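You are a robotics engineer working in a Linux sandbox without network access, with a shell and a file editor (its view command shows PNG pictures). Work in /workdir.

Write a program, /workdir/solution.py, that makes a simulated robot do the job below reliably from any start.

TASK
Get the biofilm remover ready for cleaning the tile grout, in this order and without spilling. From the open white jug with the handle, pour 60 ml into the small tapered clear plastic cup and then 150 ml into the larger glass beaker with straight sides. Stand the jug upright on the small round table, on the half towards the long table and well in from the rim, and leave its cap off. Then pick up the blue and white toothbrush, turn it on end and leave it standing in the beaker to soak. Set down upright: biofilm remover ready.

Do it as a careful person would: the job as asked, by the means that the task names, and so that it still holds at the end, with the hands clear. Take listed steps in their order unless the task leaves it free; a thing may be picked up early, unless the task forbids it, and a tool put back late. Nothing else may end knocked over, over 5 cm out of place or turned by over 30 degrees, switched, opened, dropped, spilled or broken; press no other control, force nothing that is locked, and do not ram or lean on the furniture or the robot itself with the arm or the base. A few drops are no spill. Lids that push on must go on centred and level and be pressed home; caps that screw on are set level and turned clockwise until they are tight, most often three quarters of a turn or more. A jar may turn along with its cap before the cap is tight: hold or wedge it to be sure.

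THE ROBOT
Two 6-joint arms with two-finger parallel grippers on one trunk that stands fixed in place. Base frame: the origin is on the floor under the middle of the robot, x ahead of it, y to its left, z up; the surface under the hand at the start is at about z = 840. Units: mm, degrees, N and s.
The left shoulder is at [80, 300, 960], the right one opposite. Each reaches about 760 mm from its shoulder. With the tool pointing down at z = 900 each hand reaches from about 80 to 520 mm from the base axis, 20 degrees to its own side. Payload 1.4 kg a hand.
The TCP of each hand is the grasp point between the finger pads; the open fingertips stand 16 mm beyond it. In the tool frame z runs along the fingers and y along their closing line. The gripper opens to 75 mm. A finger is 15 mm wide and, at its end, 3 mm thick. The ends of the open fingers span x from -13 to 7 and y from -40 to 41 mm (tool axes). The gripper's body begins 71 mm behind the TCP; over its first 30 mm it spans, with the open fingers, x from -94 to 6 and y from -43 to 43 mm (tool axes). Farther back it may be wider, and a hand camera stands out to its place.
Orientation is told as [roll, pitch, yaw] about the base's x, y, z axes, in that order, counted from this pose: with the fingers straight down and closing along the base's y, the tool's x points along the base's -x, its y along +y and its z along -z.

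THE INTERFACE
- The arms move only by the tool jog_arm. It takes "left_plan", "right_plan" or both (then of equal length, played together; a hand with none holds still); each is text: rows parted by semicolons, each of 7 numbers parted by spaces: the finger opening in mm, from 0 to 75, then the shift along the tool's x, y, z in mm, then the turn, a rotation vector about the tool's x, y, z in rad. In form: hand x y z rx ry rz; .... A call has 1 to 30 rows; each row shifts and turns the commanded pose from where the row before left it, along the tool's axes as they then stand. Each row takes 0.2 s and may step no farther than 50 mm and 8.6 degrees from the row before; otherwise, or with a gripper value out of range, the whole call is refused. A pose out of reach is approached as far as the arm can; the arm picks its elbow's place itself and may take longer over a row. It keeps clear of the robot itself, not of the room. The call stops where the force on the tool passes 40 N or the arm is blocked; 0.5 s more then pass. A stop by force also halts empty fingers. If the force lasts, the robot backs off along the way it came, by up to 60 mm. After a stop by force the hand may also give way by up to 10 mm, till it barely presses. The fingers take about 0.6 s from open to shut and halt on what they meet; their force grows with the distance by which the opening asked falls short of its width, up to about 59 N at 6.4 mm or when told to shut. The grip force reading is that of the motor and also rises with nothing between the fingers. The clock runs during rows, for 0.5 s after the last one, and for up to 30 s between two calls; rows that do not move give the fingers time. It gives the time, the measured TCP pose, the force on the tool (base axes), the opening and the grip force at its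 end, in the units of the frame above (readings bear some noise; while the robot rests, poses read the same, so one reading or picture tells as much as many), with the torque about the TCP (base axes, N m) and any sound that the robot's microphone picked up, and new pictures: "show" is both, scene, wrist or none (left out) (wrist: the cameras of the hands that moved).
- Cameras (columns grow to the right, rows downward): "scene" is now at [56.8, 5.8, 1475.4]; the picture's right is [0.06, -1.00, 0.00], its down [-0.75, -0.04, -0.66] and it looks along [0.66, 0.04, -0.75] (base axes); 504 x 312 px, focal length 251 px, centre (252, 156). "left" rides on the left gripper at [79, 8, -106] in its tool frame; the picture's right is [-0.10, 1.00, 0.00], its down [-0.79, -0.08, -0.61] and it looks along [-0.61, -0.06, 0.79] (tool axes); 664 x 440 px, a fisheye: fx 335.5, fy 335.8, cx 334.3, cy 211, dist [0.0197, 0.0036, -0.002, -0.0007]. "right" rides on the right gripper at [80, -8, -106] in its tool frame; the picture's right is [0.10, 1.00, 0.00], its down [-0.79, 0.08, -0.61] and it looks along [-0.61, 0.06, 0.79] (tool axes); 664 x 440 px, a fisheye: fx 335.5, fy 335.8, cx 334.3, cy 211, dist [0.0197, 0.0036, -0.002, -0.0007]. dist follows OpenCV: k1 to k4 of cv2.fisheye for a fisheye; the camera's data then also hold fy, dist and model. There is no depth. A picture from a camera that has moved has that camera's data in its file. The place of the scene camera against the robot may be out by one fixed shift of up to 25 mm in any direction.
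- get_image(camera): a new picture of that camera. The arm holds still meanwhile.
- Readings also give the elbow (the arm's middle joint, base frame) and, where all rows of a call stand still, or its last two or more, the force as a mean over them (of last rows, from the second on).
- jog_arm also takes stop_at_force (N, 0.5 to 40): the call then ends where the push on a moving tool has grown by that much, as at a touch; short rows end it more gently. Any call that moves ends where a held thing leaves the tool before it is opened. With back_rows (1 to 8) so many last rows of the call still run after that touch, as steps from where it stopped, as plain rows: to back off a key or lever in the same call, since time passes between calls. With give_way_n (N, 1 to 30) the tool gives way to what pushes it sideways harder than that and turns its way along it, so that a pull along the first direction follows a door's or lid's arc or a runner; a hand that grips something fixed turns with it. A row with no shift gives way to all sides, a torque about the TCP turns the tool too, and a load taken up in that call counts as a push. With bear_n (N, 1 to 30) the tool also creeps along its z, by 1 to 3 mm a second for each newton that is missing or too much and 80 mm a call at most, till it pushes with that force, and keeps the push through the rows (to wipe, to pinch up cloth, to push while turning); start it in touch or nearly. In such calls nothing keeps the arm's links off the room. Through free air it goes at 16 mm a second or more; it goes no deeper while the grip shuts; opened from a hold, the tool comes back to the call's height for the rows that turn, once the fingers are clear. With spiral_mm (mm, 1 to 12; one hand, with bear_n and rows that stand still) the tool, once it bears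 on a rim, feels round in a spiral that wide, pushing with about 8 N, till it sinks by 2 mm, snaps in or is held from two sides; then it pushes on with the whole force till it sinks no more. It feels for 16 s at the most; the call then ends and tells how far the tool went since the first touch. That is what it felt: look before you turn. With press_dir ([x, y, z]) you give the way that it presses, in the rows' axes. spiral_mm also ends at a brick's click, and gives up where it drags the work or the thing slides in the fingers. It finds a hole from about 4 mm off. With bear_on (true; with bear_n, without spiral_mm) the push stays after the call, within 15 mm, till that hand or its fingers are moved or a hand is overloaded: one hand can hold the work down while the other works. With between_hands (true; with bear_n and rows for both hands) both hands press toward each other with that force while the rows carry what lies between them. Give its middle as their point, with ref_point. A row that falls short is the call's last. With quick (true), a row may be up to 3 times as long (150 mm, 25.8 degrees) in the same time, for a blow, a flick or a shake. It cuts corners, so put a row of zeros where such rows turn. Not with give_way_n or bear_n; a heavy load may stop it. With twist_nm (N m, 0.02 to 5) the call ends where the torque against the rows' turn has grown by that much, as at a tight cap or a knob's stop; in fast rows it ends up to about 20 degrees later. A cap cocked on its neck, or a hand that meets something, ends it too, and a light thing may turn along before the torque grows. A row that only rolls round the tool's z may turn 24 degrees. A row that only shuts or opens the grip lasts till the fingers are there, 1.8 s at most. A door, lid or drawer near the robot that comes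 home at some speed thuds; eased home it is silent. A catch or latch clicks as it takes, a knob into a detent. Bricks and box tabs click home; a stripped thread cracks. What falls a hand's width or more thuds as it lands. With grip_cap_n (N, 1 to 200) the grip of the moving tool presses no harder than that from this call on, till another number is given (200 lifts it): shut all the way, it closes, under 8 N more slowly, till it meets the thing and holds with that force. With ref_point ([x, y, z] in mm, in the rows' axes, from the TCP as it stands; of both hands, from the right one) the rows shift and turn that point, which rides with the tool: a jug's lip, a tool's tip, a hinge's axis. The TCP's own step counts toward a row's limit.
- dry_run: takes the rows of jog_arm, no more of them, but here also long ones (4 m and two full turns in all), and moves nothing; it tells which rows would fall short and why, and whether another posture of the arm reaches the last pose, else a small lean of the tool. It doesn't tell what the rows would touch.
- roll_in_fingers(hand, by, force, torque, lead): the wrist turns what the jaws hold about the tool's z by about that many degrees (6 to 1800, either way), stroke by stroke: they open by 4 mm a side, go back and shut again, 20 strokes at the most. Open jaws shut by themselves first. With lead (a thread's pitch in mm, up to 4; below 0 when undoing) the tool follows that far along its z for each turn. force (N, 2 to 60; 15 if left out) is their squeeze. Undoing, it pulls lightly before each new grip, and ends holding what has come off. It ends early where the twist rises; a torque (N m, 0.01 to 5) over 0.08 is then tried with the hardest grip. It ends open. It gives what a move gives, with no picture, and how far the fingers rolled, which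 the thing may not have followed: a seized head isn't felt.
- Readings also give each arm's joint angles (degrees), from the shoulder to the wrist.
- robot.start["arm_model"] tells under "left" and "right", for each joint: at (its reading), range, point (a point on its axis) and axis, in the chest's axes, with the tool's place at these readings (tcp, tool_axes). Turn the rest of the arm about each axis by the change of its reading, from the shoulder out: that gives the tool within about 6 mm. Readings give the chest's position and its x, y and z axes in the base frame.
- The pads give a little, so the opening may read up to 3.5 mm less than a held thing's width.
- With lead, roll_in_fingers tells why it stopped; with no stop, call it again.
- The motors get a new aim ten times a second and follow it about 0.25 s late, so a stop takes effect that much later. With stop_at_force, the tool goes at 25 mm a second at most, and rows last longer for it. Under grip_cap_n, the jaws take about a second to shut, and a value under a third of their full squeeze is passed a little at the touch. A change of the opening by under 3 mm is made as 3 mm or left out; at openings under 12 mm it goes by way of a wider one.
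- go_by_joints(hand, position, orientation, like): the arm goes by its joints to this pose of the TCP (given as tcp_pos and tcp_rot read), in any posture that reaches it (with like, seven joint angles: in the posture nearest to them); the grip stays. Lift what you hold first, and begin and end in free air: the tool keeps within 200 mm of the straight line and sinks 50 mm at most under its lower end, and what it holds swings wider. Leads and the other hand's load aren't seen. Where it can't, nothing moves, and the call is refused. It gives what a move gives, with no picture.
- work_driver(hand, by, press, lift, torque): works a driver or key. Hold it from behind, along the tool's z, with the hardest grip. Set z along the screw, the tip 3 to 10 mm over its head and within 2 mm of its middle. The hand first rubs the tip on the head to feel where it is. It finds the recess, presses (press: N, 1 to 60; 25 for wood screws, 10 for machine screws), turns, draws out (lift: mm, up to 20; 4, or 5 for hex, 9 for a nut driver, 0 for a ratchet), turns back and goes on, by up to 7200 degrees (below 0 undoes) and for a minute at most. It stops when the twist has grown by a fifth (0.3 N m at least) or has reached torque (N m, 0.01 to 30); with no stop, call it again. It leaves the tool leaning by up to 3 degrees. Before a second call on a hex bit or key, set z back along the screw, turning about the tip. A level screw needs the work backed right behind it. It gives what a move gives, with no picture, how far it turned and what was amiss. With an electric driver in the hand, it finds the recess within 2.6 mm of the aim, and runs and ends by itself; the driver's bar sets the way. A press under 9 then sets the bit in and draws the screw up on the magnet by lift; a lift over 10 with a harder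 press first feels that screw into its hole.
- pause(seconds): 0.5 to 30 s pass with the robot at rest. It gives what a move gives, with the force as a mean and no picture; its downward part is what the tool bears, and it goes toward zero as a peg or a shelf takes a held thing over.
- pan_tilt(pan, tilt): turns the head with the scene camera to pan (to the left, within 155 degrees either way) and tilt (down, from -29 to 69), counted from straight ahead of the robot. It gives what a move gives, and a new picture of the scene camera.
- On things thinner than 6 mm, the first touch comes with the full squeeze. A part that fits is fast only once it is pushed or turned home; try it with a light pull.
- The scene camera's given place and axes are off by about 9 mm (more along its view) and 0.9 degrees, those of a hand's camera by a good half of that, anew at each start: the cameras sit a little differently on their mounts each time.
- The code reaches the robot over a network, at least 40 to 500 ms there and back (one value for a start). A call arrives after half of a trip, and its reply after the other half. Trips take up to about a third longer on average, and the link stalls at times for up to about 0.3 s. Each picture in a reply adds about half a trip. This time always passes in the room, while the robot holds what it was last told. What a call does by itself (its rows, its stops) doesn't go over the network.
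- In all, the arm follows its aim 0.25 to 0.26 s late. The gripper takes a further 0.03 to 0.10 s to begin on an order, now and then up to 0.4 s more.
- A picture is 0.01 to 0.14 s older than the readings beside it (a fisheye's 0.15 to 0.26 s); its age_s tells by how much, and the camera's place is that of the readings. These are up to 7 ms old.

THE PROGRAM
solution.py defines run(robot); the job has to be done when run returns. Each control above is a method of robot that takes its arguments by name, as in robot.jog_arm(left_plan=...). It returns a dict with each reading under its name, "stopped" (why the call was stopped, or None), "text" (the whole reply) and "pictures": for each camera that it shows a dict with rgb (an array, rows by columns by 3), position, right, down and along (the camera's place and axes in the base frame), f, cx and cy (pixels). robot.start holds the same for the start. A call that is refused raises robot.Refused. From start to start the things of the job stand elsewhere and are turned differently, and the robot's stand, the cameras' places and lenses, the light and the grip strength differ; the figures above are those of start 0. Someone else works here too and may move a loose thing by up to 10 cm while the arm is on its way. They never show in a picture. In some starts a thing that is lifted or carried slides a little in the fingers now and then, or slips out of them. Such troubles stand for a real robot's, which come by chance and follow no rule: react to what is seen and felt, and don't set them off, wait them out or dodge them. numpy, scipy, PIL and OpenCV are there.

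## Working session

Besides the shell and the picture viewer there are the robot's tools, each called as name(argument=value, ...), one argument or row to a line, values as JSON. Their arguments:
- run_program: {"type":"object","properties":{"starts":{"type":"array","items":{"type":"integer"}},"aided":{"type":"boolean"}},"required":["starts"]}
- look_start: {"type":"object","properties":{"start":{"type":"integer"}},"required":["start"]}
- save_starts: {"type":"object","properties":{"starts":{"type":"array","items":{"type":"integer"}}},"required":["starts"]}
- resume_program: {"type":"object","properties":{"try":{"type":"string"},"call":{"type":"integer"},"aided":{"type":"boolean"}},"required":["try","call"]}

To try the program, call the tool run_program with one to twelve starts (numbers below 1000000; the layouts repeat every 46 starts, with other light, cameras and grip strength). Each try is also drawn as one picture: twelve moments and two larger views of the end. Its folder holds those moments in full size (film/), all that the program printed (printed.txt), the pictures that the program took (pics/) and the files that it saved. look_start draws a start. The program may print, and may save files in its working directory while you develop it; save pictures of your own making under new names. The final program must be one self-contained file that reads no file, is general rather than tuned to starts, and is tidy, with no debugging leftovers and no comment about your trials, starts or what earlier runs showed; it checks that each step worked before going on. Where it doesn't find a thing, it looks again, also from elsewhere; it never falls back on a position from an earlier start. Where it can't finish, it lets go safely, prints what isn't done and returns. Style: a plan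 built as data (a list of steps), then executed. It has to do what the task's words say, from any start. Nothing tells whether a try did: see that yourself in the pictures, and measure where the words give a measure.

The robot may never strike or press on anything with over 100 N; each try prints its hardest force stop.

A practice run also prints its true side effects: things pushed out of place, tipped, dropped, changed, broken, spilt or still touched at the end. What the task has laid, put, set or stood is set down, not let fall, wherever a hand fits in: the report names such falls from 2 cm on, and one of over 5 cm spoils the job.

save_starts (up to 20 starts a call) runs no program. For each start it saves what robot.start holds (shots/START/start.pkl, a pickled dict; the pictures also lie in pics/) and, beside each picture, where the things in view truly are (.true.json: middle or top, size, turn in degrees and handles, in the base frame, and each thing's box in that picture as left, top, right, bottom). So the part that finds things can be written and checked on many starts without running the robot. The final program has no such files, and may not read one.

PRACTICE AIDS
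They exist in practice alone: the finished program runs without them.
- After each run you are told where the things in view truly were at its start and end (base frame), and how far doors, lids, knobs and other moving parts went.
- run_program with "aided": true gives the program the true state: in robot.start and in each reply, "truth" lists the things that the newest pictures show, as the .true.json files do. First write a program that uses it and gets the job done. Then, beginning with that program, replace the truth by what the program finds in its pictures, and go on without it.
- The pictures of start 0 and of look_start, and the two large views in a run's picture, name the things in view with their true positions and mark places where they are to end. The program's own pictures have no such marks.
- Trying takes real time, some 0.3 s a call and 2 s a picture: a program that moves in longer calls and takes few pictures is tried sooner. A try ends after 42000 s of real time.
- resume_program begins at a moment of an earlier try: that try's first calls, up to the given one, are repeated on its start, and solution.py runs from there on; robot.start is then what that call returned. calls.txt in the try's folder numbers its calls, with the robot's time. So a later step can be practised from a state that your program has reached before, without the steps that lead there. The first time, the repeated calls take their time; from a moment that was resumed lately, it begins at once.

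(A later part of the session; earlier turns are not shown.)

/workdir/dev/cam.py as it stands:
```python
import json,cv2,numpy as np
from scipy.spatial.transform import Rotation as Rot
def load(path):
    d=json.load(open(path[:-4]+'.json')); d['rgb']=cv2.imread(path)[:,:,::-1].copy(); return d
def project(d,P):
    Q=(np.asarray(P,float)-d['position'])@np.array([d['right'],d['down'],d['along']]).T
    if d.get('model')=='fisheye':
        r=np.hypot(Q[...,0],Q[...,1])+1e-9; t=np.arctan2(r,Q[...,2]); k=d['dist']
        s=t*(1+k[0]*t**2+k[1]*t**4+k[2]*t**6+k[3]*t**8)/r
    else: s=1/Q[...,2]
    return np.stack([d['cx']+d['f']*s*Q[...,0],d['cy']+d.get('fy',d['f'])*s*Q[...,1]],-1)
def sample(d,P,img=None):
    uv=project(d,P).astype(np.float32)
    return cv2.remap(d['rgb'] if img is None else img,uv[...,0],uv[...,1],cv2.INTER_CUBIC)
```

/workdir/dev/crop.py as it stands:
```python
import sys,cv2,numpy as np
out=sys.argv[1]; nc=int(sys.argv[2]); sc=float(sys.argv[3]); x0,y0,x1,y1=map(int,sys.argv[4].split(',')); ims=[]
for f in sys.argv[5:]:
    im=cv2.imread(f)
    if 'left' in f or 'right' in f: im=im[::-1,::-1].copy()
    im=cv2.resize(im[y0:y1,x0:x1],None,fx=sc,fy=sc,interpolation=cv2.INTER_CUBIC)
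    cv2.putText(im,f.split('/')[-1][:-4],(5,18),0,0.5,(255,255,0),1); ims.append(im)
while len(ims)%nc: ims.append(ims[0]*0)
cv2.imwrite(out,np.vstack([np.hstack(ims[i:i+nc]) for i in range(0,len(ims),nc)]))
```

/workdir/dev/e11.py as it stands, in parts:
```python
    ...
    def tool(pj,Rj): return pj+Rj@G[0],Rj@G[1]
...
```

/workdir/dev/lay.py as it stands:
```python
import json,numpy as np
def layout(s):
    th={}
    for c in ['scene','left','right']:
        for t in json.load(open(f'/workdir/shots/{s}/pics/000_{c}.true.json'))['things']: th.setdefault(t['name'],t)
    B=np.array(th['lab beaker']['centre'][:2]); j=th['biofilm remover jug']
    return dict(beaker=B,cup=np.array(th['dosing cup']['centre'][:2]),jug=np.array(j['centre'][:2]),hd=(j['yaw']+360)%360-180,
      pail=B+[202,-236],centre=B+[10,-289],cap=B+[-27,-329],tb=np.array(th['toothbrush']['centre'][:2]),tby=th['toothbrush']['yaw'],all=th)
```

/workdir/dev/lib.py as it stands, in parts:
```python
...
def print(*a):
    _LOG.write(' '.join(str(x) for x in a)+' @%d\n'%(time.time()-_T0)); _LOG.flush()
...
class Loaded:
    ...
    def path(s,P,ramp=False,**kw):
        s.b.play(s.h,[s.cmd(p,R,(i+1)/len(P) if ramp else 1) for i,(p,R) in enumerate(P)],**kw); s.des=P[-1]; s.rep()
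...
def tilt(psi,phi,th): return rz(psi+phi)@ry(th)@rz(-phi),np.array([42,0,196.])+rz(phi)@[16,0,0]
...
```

View /workdir/dev/g.png

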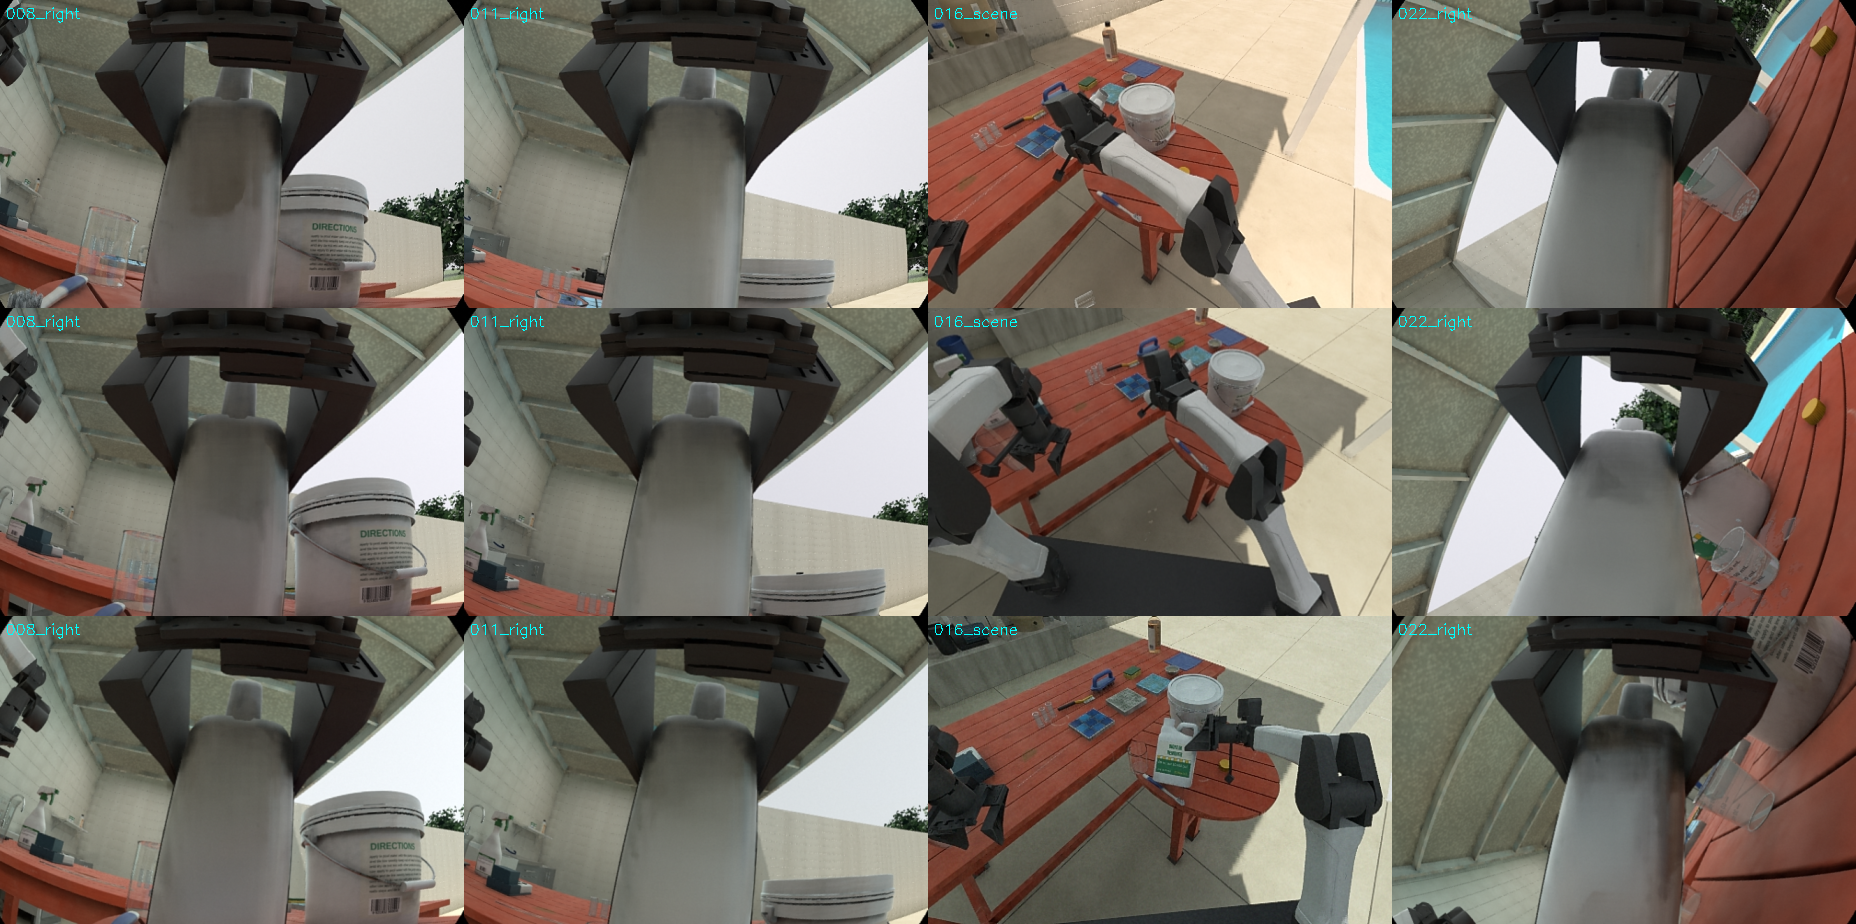

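```bash
cd /workdir/runs/020_start20/pics; ls *right.png | tr '\n' ' '; python3 ../../../dev/crop.py ../../../dev/g.png 6 1.75 410,250,590,440 $(ls *right.png | tail -n +4 | head -18); cd ../..; dev=../dev; grep -E "^t=" 020_start20/log.txt | sed -n 14,30p | cut -c1-40 | tr '\n' ';'
```

```text
000_right.png 008_right.png 011_right.png 022_right.png 025_right.png 028_right.png 031_right.png 033_right.png 036_right.png 038_right.png 041_right.png 044_right.png 047_right.png 049_right.png 052_right.png 054_right.png 056_right.png 060_right.png 062_right.png 065_right.png 069_right.png 074_right.png t=24.6 right [ 631.2   24.3 1015.7] err ;t=36.1 right [ 631.9   23.4 1022.7] err ;t=41.1 right [ 634.3   26.2 1028.2] err ;t=51.0 right [ 632.8   23.4 1028.8] err ;t=55.9 right [ 633.4   22.1 1037.8] err ;t=58.4 right [ 587.1   -5.  1092.4] err ;t=60.9 right [ 538.1  -41.2 1131.3] err ;t=62.2 right [ 493.6  -81.  1013.3] err ;t=65.7 right [ 530.2 -146.2 1105.2] err ;t=66.7 right [ 529.7 -146.  1000.5] err ;t=67.7 right [ 536.1 -143.9  994. ] err ;t=70.0 right [ 528.8 -149.8  970.9] err ;t=71.5 right [ 440.1 -199.2  973. ] err ;t=74.8 right [ 328.8 -318.5  978.3] err ;t=79.0 left [595.4  53.3 971.8] err [-0.;
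```

View /workdir/dev/g.png

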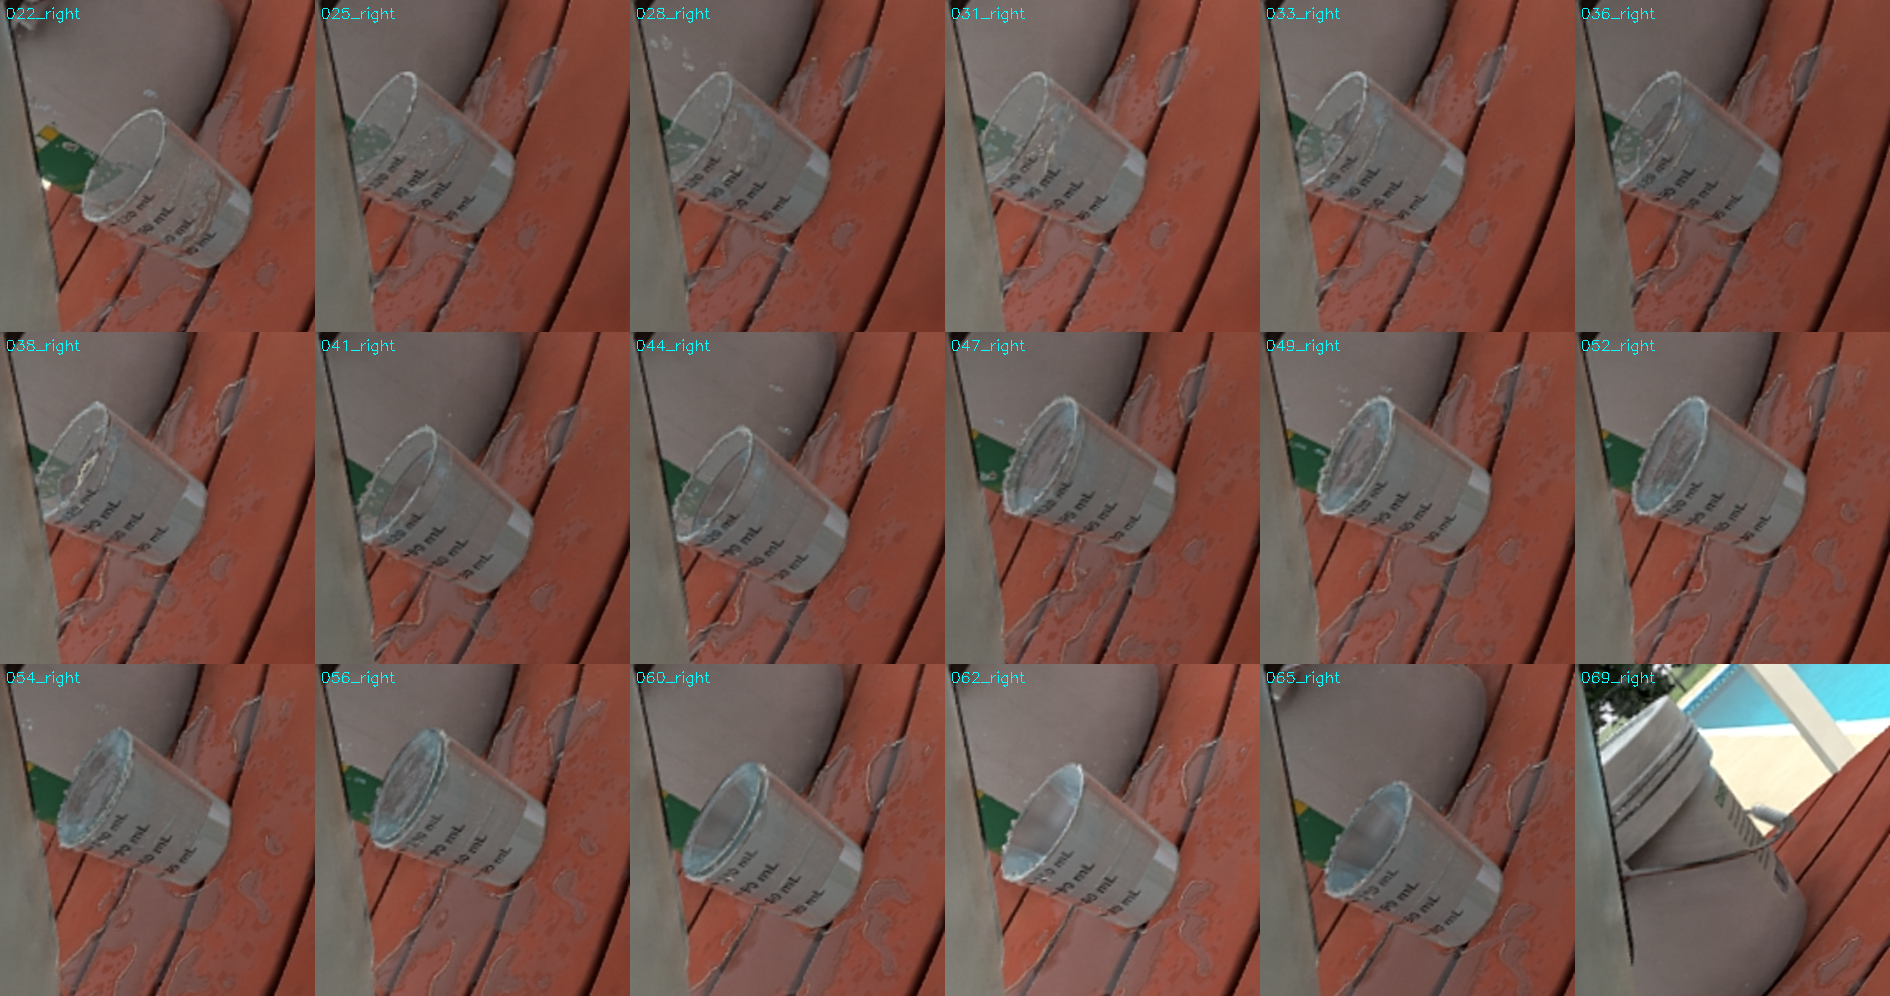

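```bash
cd /workdir
mkdir -p src; cat > src/a_kin.py <<'E'
"""Doses the biofilm remover into the cup and the beaker, stands the jug back and puts the toothbrush in to soak.

Lengths are in mm, angles in degrees, poses are (position, rotation matrix) in the robot's base frame.
"""
import math

import cv2
import numpy as np
from scipy.optimize import least_squares
from scipy.spatial import cKDTree
from scipy.spatial.transform import Rotation


class Trouble(Exception):
    """A step could not be done."""


# ---------------------------------------------------------------- kinematics

TABLE = 840.0
UP = np.array([0.0, 0.0, 1.0])
FINGERS_DOWN = np.diag([-1.0, 1.0, -1.0])
ARM_BASE = {'left': np.array([60.0, 300.0, 960.0]), 'right': np.array([60.0, -300.0, 960.0])}
SHOULDER, UPPER_ARM, FOREARM, ELBOW_OFFSET, WRIST = 20.0, 264.0, 252.2, 13.77, 74.0
WRIST_TO_TCP = np.array([44.0, 0.0, 166.3])
JOINT_LOW = np.array([-148.0, -88.0, 15.0, -88.0, -88.0, -118.0])
JOINT_HIGH = np.array([148.0, 118.0, 175.0, 88.0, 88.0, 118.0])
STIFFNESS = np.array([80.0, 80.0, 80.0, 10.0, 10.0, 10.0])
CAMERA_ON_TOOL = {'left': np.array([79.0, 8.0, -106.0]), 'right': np.array([80.0, -8.0, -106.0])}


def rx(angle):
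    c, s = math.cos(math.radians(angle)), math.sin(math.radians(angle))
    return np.array([[1, 0, 0], [0, c, -s], [0, s, c]])


def ry(angle):
    c, s = math.cos(math.radians(angle)), math.sin(math.radians(angle))
    return np.array([[c, 0, s], [0, 1, 0], [-s, 0, c]])


def rz(angle):
    c, s = math.cos(math.radians(angle)), math.sin(math.radians(angle))
    return np.array([[c, -s, 0], [s, c, 0], [0, 0, 1]])


def turn(vector):
    return Rotation.from_rotvec(np.radians(vector)).as_matrix()


def turn_of(matrix):
    return np.degrees(Rotation.from_matrix(matrix).as_rotvec())


def wrap(angle):
    return (angle + 180.0) % 360.0 - 180.0


def bearing(vector):
    return math.degrees(math.atan2(vector[1], vector[0]))


def towards(azimuth):
    return rz(azimuth)[:, 0]


def on_table(xy, height=0.0):
    return np.array([xy[0], xy[1], TABLE + height])


def aim(azimuth, dip):
    """Tool rotation with the fingers along an azimuth, dipped below level, closing horizontally."""
    return rz(azimuth) @ ry(dip - 90) @ FINGERS_DOWN


def compose(a, b):
    return a[0] + a[1] @ b[0], a[1] @ b[1]


def invert(a):
    return -a[1].T @ a[0], a[1].T


def place(pose, points):
    return pose[0] + np.asarray(points, float) @ pose[1].T


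def blend(a, b, share):
    return a[0] + share * (b[0] - a[0]), a[1] @ turn(share * turn_of(a[1].T @ b[1]))


def chain(hand, q):
    """Tool pose, and a point on each joint's axis with its direction."""
    yaw = rz(q[0])
    shoulder = ARM_BASE[hand] + SHOULDER * yaw[:, 0]
    elbow = shoulder + UPPER_ARM * (yaw @ ry(q[1]))[:, 2]
    wrist = elbow + FOREARM * (yaw @ ry(q[1] + q[2] - ELBOW_OFFSET))[:, 2]
    link = yaw @ ry(q[1] + q[2] + q[3])
    centre = wrist + WRIST * link[:, 2]
    rot = link @ rx(q[4]) @ rz(q[5])
    points = np.array([ARM_BASE[hand], shoulder, elbow, wrist, centre, centre])
    axes = np.array([UP, yaw[:, 1], yaw[:, 1], yaw[:, 1], link[:, 0], rot[:, 2]])
    return (centre + rot @ WRIST_TO_TCP, rot), points, axes


def joints(hand, pose):
    """Joint angles for a tool pose, and the reach that is left to spare."""
    centre = pose[0] - pose[1] @ WRIST_TO_TCP - ARM_BASE[hand]
    yaw = bearing(centre)
    m = rz(-yaw) @ pose[1]
    slope = math.degrees(math.atan2(m[0, 2], m[2, 2]))
    slope += 360 * (slope < -60)
    out = math.hypot(centre[0], centre[1]) - SHOULDER - WRIST * math.sin(math.radians(slope))
    high = centre[2] - WRIST * math.cos(math.radians(slope))
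    span = math.hypot(out, high)
    bend = math.acos(min(1.0, max(-1.0, (span ** 2 - UPPER_ARM ** 2 - FOREARM ** 2) / (2 * UPPER_ARM * FOREARM))))
    lean = math.degrees(math.atan2(out, high)
                        - math.atan2(FOREARM * math.sin(bend), UPPER_ARM + FOREARM * math.cos(bend)))
    elbow = math.degrees(bend) + ELBOW_OFFSET
    swing = math.degrees(math.asin(min(1.0, max(-1.0, -m[1, 2]))))
    roll = math.degrees(math.atan2(m[1, 0], m[1, 1]))
    return np.array([yaw, lean, elbow, slope - lean - elbow, swing, roll]), UPPER_ARM + FOREARM - span


def ease(hand, pose):
    """How far a pose lies within the arm's limits: in mm of reach, a degree of a joint counting as 2 mm."""
    q, spare = joints(hand, pose)
    return min(spare, 2 * np.min(JOINT_HIGH - q), 2 * np.min(np.delete(q - JOINT_LOW, 2)))


def give(hand, q, centre_of_mass):
    """Degrees by which each joint yields to one newton hanging at a point of the tool."""
    pose, points, axes = chain(hand, q)
    torque = np.sum(axes * np.cross(place(pose, centre_of_mass) - points, -UP), axis=1) / 1000
    return np.degrees(torque / STIFFNESS)
E
cat > src/b_geo.py <<'E'


# ---------------------------------------------------------------- shapes

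def block(x, y, z, step=16.0):
    axes = [np.linspace(a, b, int(abs(b - a) / step) + 2) for a, b in (x, y, z)]
    return np.stack(np.meshgrid(*axes), -1).reshape(-1, 3)


def ring(radius, z, x=0.0, count=16):
    angle = (np.arange(count) + 0.5) * 2 * np.pi / count
    return np.c_[x + radius * np.cos(angle), radius * np.sin(angle), np.full(count, float(z))]


def rounded(back, front, half, corner, z):
    """Outline of a rectangle with round corners."""
    points = ring(corner, z)
    points[:, 0] += np.where(points[:, 0] > 0, front - corner, back + corner)
    points[:, 1] += np.sign(points[:, 1]) * (half - corner)
    return points


# The jug's frame stands in the middle of its foot, with x towards the spout.
NECK = np.array([42.0, 0.0, 196.0])
NECK_RADIUS = 17.5
JUG_CLOUD = np.vstack([rounded(-63.5, 63.5, 32, 14, z) for z in np.linspace(0, 135, 10)]
                      + [block((-32, 32), (y, y), (0, 135)) for y in (-32, 32)]
                      + [ring(r, z, NECK[0]) for r, z in ((23, 160), (NECK_RADIUS, 175), (NECK_RADIUS, 196))]
                      + [block((-60, 12), (-8, 8), (150, 190))])
JUG_MASS_CENTRE = np.array([0.0, 0.0, 55.0])
BODY_GRIP = (np.array([-40.0, 0.0, 110.0]), aim(0, 13))

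HAND_CLOUD = np.vstack([[[x, side * (33 + 22 * t), 16 - 87 * t] for t in np.linspace(0, 1, 7)
                         for x in np.linspace(-13 - 81 * t, 7, 6) for side in (-1, 1)],
                        block((-94, 7), (-52, 52), (-101, -71), 24), block((-78, -10), (-34, 34), (-240, -101), 24),
                        block((7, 60), (-12, 12), (-118, -98), 24), block((60, 100), (-22, 22), (-126, -90), 24)])


def arm_cloud(hand, pose):
    """Points on the hand and around the forearm."""
    _, points, _ = chain(hand, joints(hand, pose)[0])
    line = np.vstack([np.linspace(points[2], points[3], 10), np.linspace(points[3], points[4], 3)])
    return np.vstack([place(pose, HAND_CLOUD)] + [line + 38 * way for way in np.r_[np.eye(3), -np.eye(3)]])


def headroom(points, posts, side, floor=0.0):
    """Least height of the points over the table and over the posts (x, y, radius, height) that they come near."""
    below = np.full(len(points), floor)
    for x, y, radius, height in posts:
        near = (points[:, 0] - x) ** 2 + (points[:, 1] - y) ** 2 < (radius + side) ** 2
        below[near] = np.maximum(below[near], height)
    return np.min(points[:, 2] - TABLE - below)


def elbow_room(points, posts, above=15.0):
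    """Least sideways distance to the posts, of those points that do not pass over them."""
    room = 200.0
    for x, y, radius, height in posts:
        low = points[points[:, 2] < TABLE + height + above]
        if len(low):
            room = min(room, np.min(np.hypot(low[:, 0] - x, low[:, 1] - y)) - radius)
    return room


# ---------------------------------------------------------------- planning the pours

TILT_ALIGN, TILT_READY, TILT_MOST = 42.0, 57.0, 92.0


class Stance:
    """The jug by the place of its lip, its heading, the side that it tips to (from the spout) and its tilt."""

    def __init__(self, lip, heading, side, tilt):
        self.lip, self.heading, self.side, self.tilt = np.array(lip, float), heading, side, tilt

    def but(self, **changes):
        return Stance(**{**vars(self), **changes})

    def toward(self, other, share):
        return Stance(**{k: v + share * (getattr(other, k) - v) for k, v in vars(self).items()})

    def lip_on_jug(self):
        return NECK + NECK_RADIUS * towards(self.side)

    def pose(self):
        rot = rz(self.heading + self.side) @ ry(self.tilt) @ rz(-self.side)
        return self.lip - rot @ self.lip_on_jug(), rot

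    def raised(self, by):
        return self.but(lip=self.lip + by * UP)


def stance_of(pose, side):
    """The stance of an upright jug."""
    return Stance(place(pose, NECK + NECK_RADIUS * towards(side)), bearing(pose[1][:, 0]), side, 0.0)


def load_cloud(grip):
    return np.vstack([JUG_CLOUD, place(grip, HAND_CLOUD)])


def pouring_stance(vessel, heading, side, tilt, cloud, posts, margin=18.0):
    """The lowest stance with the lip over a vessel (x, y, radius, height)."""
    lip = on_table(vessel, vessel[3] + 32) - 7 * towards(heading + side)
    stance = Stance(lip, heading, side, tilt)
    return stance.raised(max(0.0, margin - headroom(place(stance.pose(), cloud), posts, 12, 10.0)))


def plan_pour(vessel, grip, posts):
    """Heading and side of the pours that clear everything, the lowest and roomiest first."""
    cloud = load_cloud(grip)
    tall = [post for post in posts if post[3] > 150]
    low = [post for post in posts if post[3] <= 150]
    radial = bearing(on_table(vessel) - ARM_BASE['right'])
    found = []
    for side in (90, 80, 70, -90, -80, -70):
        for heading in radial + np.arange(-52, 53, 4):
            stances = [pouring_stance(vessel, heading, side, tilt, cloud, low) for tilt in (TILT_READY, 72, 88)]
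            spare = min(ease('right', compose(s.pose(), grip)) for s in stances)
            room = min(elbow_room(place(s.pose(), cloud), tall) for s in stances)
            if spare > 6 and room > 12:
                cost = (stances[1].lip[2] - TABLE + 0.5 * (90 - abs(side)) + 25 * (side < 0) + max(0, 35 - room)
                        + max(0, 20 - spare) + 0.2 * abs(heading - radial))
                found.append((cost, heading, side))
    return sorted(found)


def plan_carry(start, goal, grip, posts, margin=30.0):
    """Stances from one to another, lifted so that the whole way between them is clear; None if there is no way."""
    cloud = load_cloud(grip)
    tall = [post for post in posts if post[3] > 150]
    low = [post for post in posts if post[3] <= 150]
    legs = int(max(np.linalg.norm((goal.lip - start.lip)[:2]) / 90, abs(goal.heading - start.heading) / 25,
                   abs(goal.tilt - start.tilt) / 22)) + 1
    for detour in (0, 30, 60, 90, 120):
        fine = []
        for share in np.linspace(0, 1, 4 * legs + 1):
            stance = start.toward(goal, share)
            back = towards(bearing(ARM_BASE['right'] - stance.lip))
            stance = stance.but(lip=stance.lip + detour * math.sin(math.pi * share) * back)
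            fine.append(stance.raised(TABLE - place(stance.pose(), cloud)[:, 2].min()))
        lifts = [margin - headroom(place(s.pose(), cloud), low, 20, 10.0) for s in fine]
        way = [fine[k].raised(max(lifts[max(0, k - 4):k + 5])) for k in range(0, len(fine), 4)]
        between = [way[k // 4].toward(way[min(legs, k // 4 + 1)], k % 4 / 4) for k in range(1, len(fine))]
        if (min(elbow_room(place(s.pose(), cloud), tall) for s in between) > 10
                and min(ease('right', compose(s.pose(), grip)) for s in way) > 2):
            return way
    return None


def watching_pose(hand, spot, azimuth, dip):
    """Tool pose that puts the hand's camera on a spot."""
    rot = aim(azimuth, dip)
    return spot - rot @ CAMERA_ON_TOOL[hand], rot


def plan_watch(vessel, busy, posts, height):
    """A pose for the left hand from which it sees a vessel from the side, clear of the busy points."""
    tree = cKDTree(busy)
    others = [post for post in posts if post[3] > 40 and np.hypot(post[0] - vessel[0], post[1] - vessel[1]) > 1]
    options = []
    for azimuth in range(85, 200, 5):
        hidden = 0.0
        for x, y, radius, _ in others:
            along, across = (rz(-azimuth) @ [x - vessel[0], y - vessel[1], 0])[:2]
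            if along > 0:
                hidden = max(hidden, min(1.0, (radius + vessel[2] + 6 - abs(across)) / (2 * vessel[2])))
        for distance in range(220, 470, 20):
            for askew in (-24, 0, 24):
                options.append((distance + 260 * hidden + 0.5 * abs(askew), azimuth, distance, askew))
    for _, azimuth, distance, askew in sorted(options):
        pose = watching_pose('left', on_table(vessel, height) + distance * towards(azimuth), azimuth + 180 + askew, 22)
        if ease('left', pose) > 10:
            cloud = arm_cloud('left', pose)
            if elbow_room(cloud, posts) > 25 and tree.query(cloud, distance_upper_bound=45)[0].min() > 40:
                return pose
    return None
E
cat > dev/plan3.py <<'E'
import sys,time; sys.path.insert(0,'/workdir/dev')
exec(open('/workdir/src/a_kin.py').read()+open('/workdir/src/b_geo.py').read())
from lay import layout
for s in range(46):
    t=time.time(); L=layout(s); cup=(*L['cup'],30,68); bk=(*L['beaker'],37,95); posts=[cup,bk,(*L['pail'],108,186),(*L['cap'],22,22)]
    hd=L['hd'] if -40<L['hd']<80 else 20; cur=None; out=''
    for V in (cup,bk):
        opts=plan_pour(V,BODY_GRIP,posts); cloud=load_cloud(BODY_GRIP); low=[p for p in posts if p[3]<150]
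        for n,(c,h,sd) in enumerate(opts[:10]):
            start=stance_of((on_table(L['jug']),rz(hd)),sd)
            goal=pouring_stance(V,h,sd,TILT_ALIGN,cloud,low)
            way=plan_carry(start,goal,BODY_GRIP,posts)
            if way: break
        else: out+=' NO WAY'; continue
        st=[pouring_stance(V,h,sd,t_,cloud,low) for t_ in (42,57,72,88)]+way[-1:]
        busy=np.vstack([np.vstack([place(x.pose(),JUG_CLOUD),arm_cloud('right',compose(x.pose(),BODY_GRIP))]) for x in st])
        w=plan_watch(V,busy,posts,55)
        cam=None if w is None else place(w,CAMERA_ON_TOOL['left'])-on_table(V)
        out+=' | #%d hd %4.0f side %3d lip %3.0f legs %d top %3.0f watch %s'%(n,h,sd,st[2].lip[2]-840,len(way),max(place(x.pose(),JUG_CLOUD)[:,2].min() for x in way)-840,None if w is None else (round(bearing(cam)%360),round(np.hypot(*cam[:2]))))
    print(s,out,'bz',round(bearing(L['beaker']-L['cup'])%360),'%.1fs'%(time.time()-t))
E
python3 dev/plan3.py
```

```text
0  | #0 hd    4 side  70 lip 104 legs 3 top  40 watch (105, 240) | #0 hd   11 side  90 lip 129 legs 3 top  40 watch (100, 220) bz 150 0.2s
1  | #0 hd   -9 side  90 lip 102 legs 3 top  40 watch (100, 240) | #0 hd   11 side  90 lip 129 legs 3 top  74 watch (100, 220) bz 134 0.3s
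2  | #2 hd   -1 side -80 lip 146 legs 3 top 124 watch (125, 400) | #0 hd   10 side  90 lip 129 legs 3 top  40 watch (100, 220) bz 157 0.3s
3  | #0 hd   -7 side  90 lip 102 legs 3 top  40 watch (110, 280) | #0 hd    4 side  90 lip 129 legs 3 top  76 watch (110, 220) bz 126 0.4s
4  | #0 hd  -26 side  90 lip 102 legs 5 top  40 watch (105, 360) | #0 hd    2 side  90 lip 129 legs 4 top  98 watch (100, 220) bz 121 0.5s
5  | #0 hd   -6 side  80 lip 103 legs 3 top  40 watch (105, 260) | #0 hd   11 side  90 lip 129 legs 3 top  63 watch (100, 220) bz 137 0.3s
6  | #3 hd    3 side -80 lip 146 legs 3 top 123 watch (115, 400) | #0 hd   10 side  90 lip 129 legs 3 top  40 watch (100, 220) bz 161 0.3s
7  | #0 hd  -11 side  90 lip 102 legs 3 top  98 watch (100, 280) | #0 hd    3 side  90 lip 129 legs 3 top  98 watch (100, 220) bz 124 0.4s
8  | #4 hd   -3 side -70 lip 131 legs 3 top 118 watch (110, 400) | #0 hd    9 side  90 lip 129 legs 3 top  40 watch (95, 220) bz 162 0.4s
9  | #5 hd   24 side -80 lip 163 legs 3 top 125 watch (120, 400) | #0 hd   12 side  90 lip 129 legs 3 top  40 watch (105, 220) bz 162 0.4s
10  | #0 hd   19 side  80 lip 108 legs 3 top  98 watch (140, 260) | #0 hd   12 side  90 lip 146 legs 3 top  98 watch (100, 220) bz 94 0.3s
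11  | #0 hd  -18 side  90 lip 102 legs 3 top  40 watch (110, 360) | #0 hd    8 side  90 lip 129 legs 3 top  83 watch (110, 220) bz 128 0.4s
12  | #0 hd  -22 side  90 lip 102 legs 4 top  40 watch (100, 340) | #0 hd    7 side  90 lip 129 legs 3 top  94 watch (100, 220) bz 125 0.4s
13  | #0 hd    4 side  70 lip 113 legs 3 top  40 watch (120, 240) | #0 hd   10 side  90 lip 129 legs 3 top  40 watch (100, 220) bz 158 0.2s
14  | #0 hd  -15 side  80 lip 128 legs 3 top  40 watch (115, 280) | #0 hd   10 side  90 lip 129 legs 3 top  40 watch (100, 220) bz 144 0.3s
15  | #0 hd    2 side  70 lip 104 legs 3 top  40 watch (115, 280) | #0 hd   10 side  90 lip 129 legs 3 top  40 watch (100, 220) bz 146 0.3s
16  | #0 hd  -16 side  90 lip 102 legs 3 top  40 watch (105, 260) | #0 hd    9 side  90 lip 129 legs 3 top  83 watch (95, 220) bz 131 0.3s
17  | #0 hd  -12 side  80 lip 103 legs 3 top  40 watch (105, 280) | #0 hd   11 side  90 lip 129 legs 3 top  96 watch (100, 220) bz 130 0.4s
18  | #0 hd  -22 side  90 lip 102 legs 4 top  40 watch (105, 300) | #0 hd   11 side  90 lip 129 legs 3 top  94 watch (100, 220) bz 126 0.4s
19  | #2 hd   -4 side -80 lip 161 legs 3 top 123 watch (110, 400) | #0 hd   12 side  90 lip 129 legs 3 top  40 watch (100, 220) bz 139 0.4s
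20  | #0 hd  -16 side  80 lip 128 legs 3 top  40 watch (110, 260) | #0 hd   11 side  90 lip 129 legs 3 top  40 watch (100, 220) bz 142 0.2s
21  | #0 hd  -15 side  90 lip 102 legs 5 top  40 watch (100, 280) | #0 hd    7 side  90 lip 129 legs 4 top  97 watch (100, 220) bz 128 0.4s
22  | #0 hd  -19 side  90 lip 102 legs 3 top  40 watch (105, 300) | #0 hd    9 side  90 lip 129 legs 3 top  96 watch (95, 220) bz 127 0.3s
23  | #0 hd    3 side  70 lip 107 legs 3 top  40 watch (110, 220) | #0 hd   11 side  90 lip 129 legs 3 top  40 watch (100, 220) bz 149 0.2s
24  | #0 hd  -11 side  80 lip 103 legs 3 top  40 watch (100, 320) | #0 hd   11 side  90 lip 129 legs 3 top  94 watch (100, 220) bz 130 0.4s
25  | #0 hd   -5 side  90 lip 102 legs 3 top  40 watch (150, 320) | #0 hd   -4 side  90 lip 129 legs 3 top  85 watch (100, 220) bz 118 0.4s
26  | #2 hd    9 side -70 lip 134 legs 3 top 122 watch (115, 400) | #0 hd   11 side  90 lip 129 legs 3 top  40 watch (100, 220) bz 173 0.4s
27  | #2 hd    2 side -80 lip 158 legs 3 top 123 watch (115, 400) | #0 hd   12 side  90 lip 129 legs 3 top  40 watch (100, 220) bz 146 0.4s
28  | #0 hd  -22 side  90 lip 102 legs 3 top  40 watch (100, 360) | #0 hd    7 side  90 lip 129 legs 3 top  95 watch (100, 220) bz 124 0.4s
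29  | #0 hd  -12 side  90 lip 102 legs 3 top  40 watch (115, 280) | #0 hd    8 side  90 lip 129 legs 3 top  72 watch (110, 220) bz 133 0.4s
30  | #4 hd   12 side -70 lip 138 legs 4 top 122 watch (110, 380) | #0 hd   11 side  90 lip 129 legs 3 top  40 watch (100, 220) bz 172 0.4s
31  | #0 hd    2 side  90 lip 102 legs 3 top  40 watch (150, 300) | #0 hd  -13 side  90 lip 130 legs 3 top  85 watch (100, 220) bz 107 0.3s
32  | #0 hd  -15 side  80 lip 130 legs 3 top  40 watch (115, 300) | #0 hd   10 side  90 lip 129 legs 3 top  40 watch (100, 220) bz 144 0.3s
33  | #3 hd    6 side -80 lip 148 legs 3 top 122 watch (115, 400) | #0 hd   11 side  90 lip 129 legs 3 top  40 watch (100, 220) bz 158 0.4s
34  | #6 hd   17 side -80 lip 146 legs 4 top 125 watch (115, 400) | #0 hd   11 side  90 lip 129 legs 3 top  40 watch (100, 220) bz 175 0.4s
35  | #0 hd  -13 side  90 lip 102 legs 4 top  40 watch (105, 260) | #0 hd   12 side  90 lip 129 legs 3 top  82 watch (100, 220) bz 134 0.3s
36  | #7 hd   18 side -80 lip 147 legs 4 top 125 watch (115, 400) | #0 hd   10 side  90 lip 129 legs 3 top  40 watch (100, 220) bz 173 0.4s
37  | #0 hd  -10 side  80 lip 120 legs 3 top  40 watch (110, 300) | #0 hd   12 side  90 lip 129 legs 3 top  40 watch (105, 220) bz 137 0.3s
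38  | #0 hd   -6 side  90 lip 102 legs 3 top  40 watch (100, 260) | #0 hd    5 side  90 lip 129 legs 3 top  76 watch (95, 220) bz 127 0.3s
39  | #4 hd   -3 side -80 lip 146 legs 4 top 122 watch (110, 400) | #0 hd   11 side  90 lip 129 legs 3 top  40 watch (100, 220) bz 156 0.4s
40  | #0 hd  -14 side  90 lip 102 legs 4 top  40 watch (100, 280) | #0 hd    4 side  90 lip 129 legs 4 top  95 watch (100, 220) bz 125 0.4s
41  | #0 hd   -1 side  90 lip 102 legs 3 top  98 watch (145, 300) | #0 hd  -16 side  90 lip 129 legs 3 top  98 watch (105, 220) bz 107 0.3s
42  | #2 hd   -7 side -80 lip 148 legs 3 top 121 watch (110, 400) | #0 hd   10 side  90 lip 129 legs 3 top  40 watch (100, 220) bz 147 0.3s
43  | #0 hd   -5 side  90 lip 102 legs 4 top  40 watch (150, 320) | #0 hd   -2 side  90 lip 129 legs 4 top  97 watch (100, 220) bz 121 0.4s
44  | #3 hd    9 side -70 lip 134 legs 4 top 125 watch (115, 400) | #0 hd   11 side  90 lip 129 legs 3 top  40 watch (100, 220) bz 174 0.4s
45  | #0 hd  -19 side  90 lip 102 legs 4 top  40 watch (105, 320) | #0 hd   -0 side  90 lip 129 legs 3 top  97 watch (105, 220) bz 120 0.5s
```

```bash
cd /workdir; python3 - <<'E'
import sys,glob; sys.path.insert(0,'/workdir/dev')
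from cam import *
fs=sorted(glob.glob('runs/018_start19/pics/*_left.png'))[-14:]
prev=None; out=[]
for f in fs:
    im=cv2.imread(f)[::-1,::-1].astype(np.float32)[250:435,250:390]
    g=cv2.GaussianBlur(im,(0,0),0.8)
    if prev is not None:
        gain=np.median(g.reshape(-1,3)/(prev.reshape(-1,3)+1e-3),0)
        d=g-prev*gain; d=d-cv2.GaussianBlur(d,(0,0),5); d=np.abs(d).mean(2)
        roi=d[130:170,30:115]
        print(f[-12:],gain.round(3),np.percentile(roi,[50,90,98]).round(1),np.percentile(d,50).round(1))
        out.append(np.clip(d*16,0,255))
    prev=g
cv2.imwrite('dev/g.png',np.hstack(out))
E
```

```text
081_left.png [0.896 0.898 0.9  ] [0.7 1.8 4.1] 0.7
085_left.png [1.146 1.145 1.143] [0.7 2.  4.8] 0.9
087_left.png [0.891 0.892 0.895] [0.6 1.7 3.1] 0.8
090_left.png [1.063 1.062 1.06 ] [0.7 1.7 3.3] 0.8
092_left.png [1.078 1.077 1.076] [0.7 2.  4. ] 0.8
094_left.png [0.827 0.829 0.833] [0.6 1.5 2.8] 0.8
097_left.png [1.024 1.023 1.023] [0.7 1.7 3.8] 0.8
099_left.png [1.122 1.121 1.118] [0.7 1.8 4.1] 0.8
101_left.png [0.992 0.992 0.993] [0.7 1.8 3.7] 0.8
105_left.png [1.047 1.047 1.045] [0.8 2.8 7.3] 0.9
107_left.png [0.973 0.974 0.973] [ 1.6  6.4 12.5] 0.9
110_left.png [0.894 0.895 0.896] [ 2.8 10.2 18.2] 1.1
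112_left.png [1.094 1.09  1.082] [ 6.1 18.3 26.9] 1.6[ WARN:0@0.556] global loadsave.cpp:1063 imwrite_ Unsupported depth image for selected encoder is fallbacked to CV_8U.
```

View /workdir/dev/g.png

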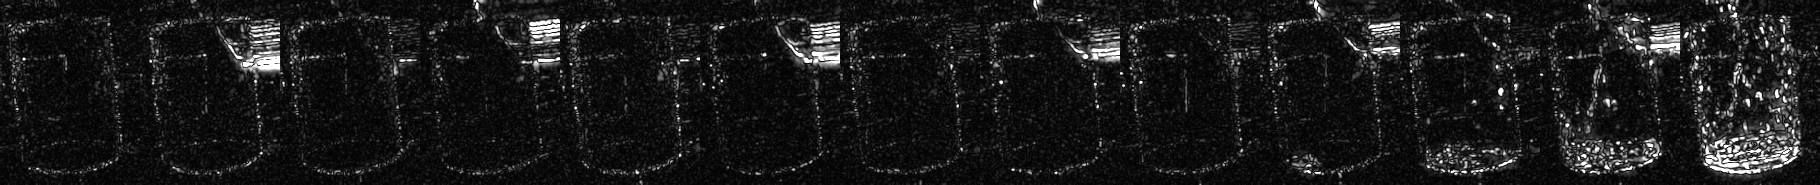

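```bash
cd /workdir; python3 - <<'E'
import sys,glob; sys.path.insert(0,'/workdir/dev')
from cam import *; from lay import layout
out=[]
for f,s in (('shots/5/pics/000_scene.png',5),('runs/020_start12/pics/003_scene.png',12),('runs/019_start28/pics/006_right.png',28),('runs/020_start20/pics/003_scene.png',20)):
    d=load(f); c=layout(s)['centre']
    Y,X=np.meshgrid(np.arange(560,-380,-1.0),np.arange(420,-380,-1.0))
    im=sample(d,np.stack([X+c[0],Y+c[1],X*0+840],-1))[:,:,::-1].copy()
    for r in (310,): cv2.circle(im,(560,420),r,(255,255,0),1)
    cv2.drawMarker(im,(560,420),(255,255,0))
    out.append(im)
cv2.imwrite('dev/g.png',cv2.resize(np.vstack([np.hstack(out[:2]),np.hstack(out[2:])]),None,fx=.8,fy=.8,interpolation=cv2.INTER_AREA))
E
```

```text
(no output)
```

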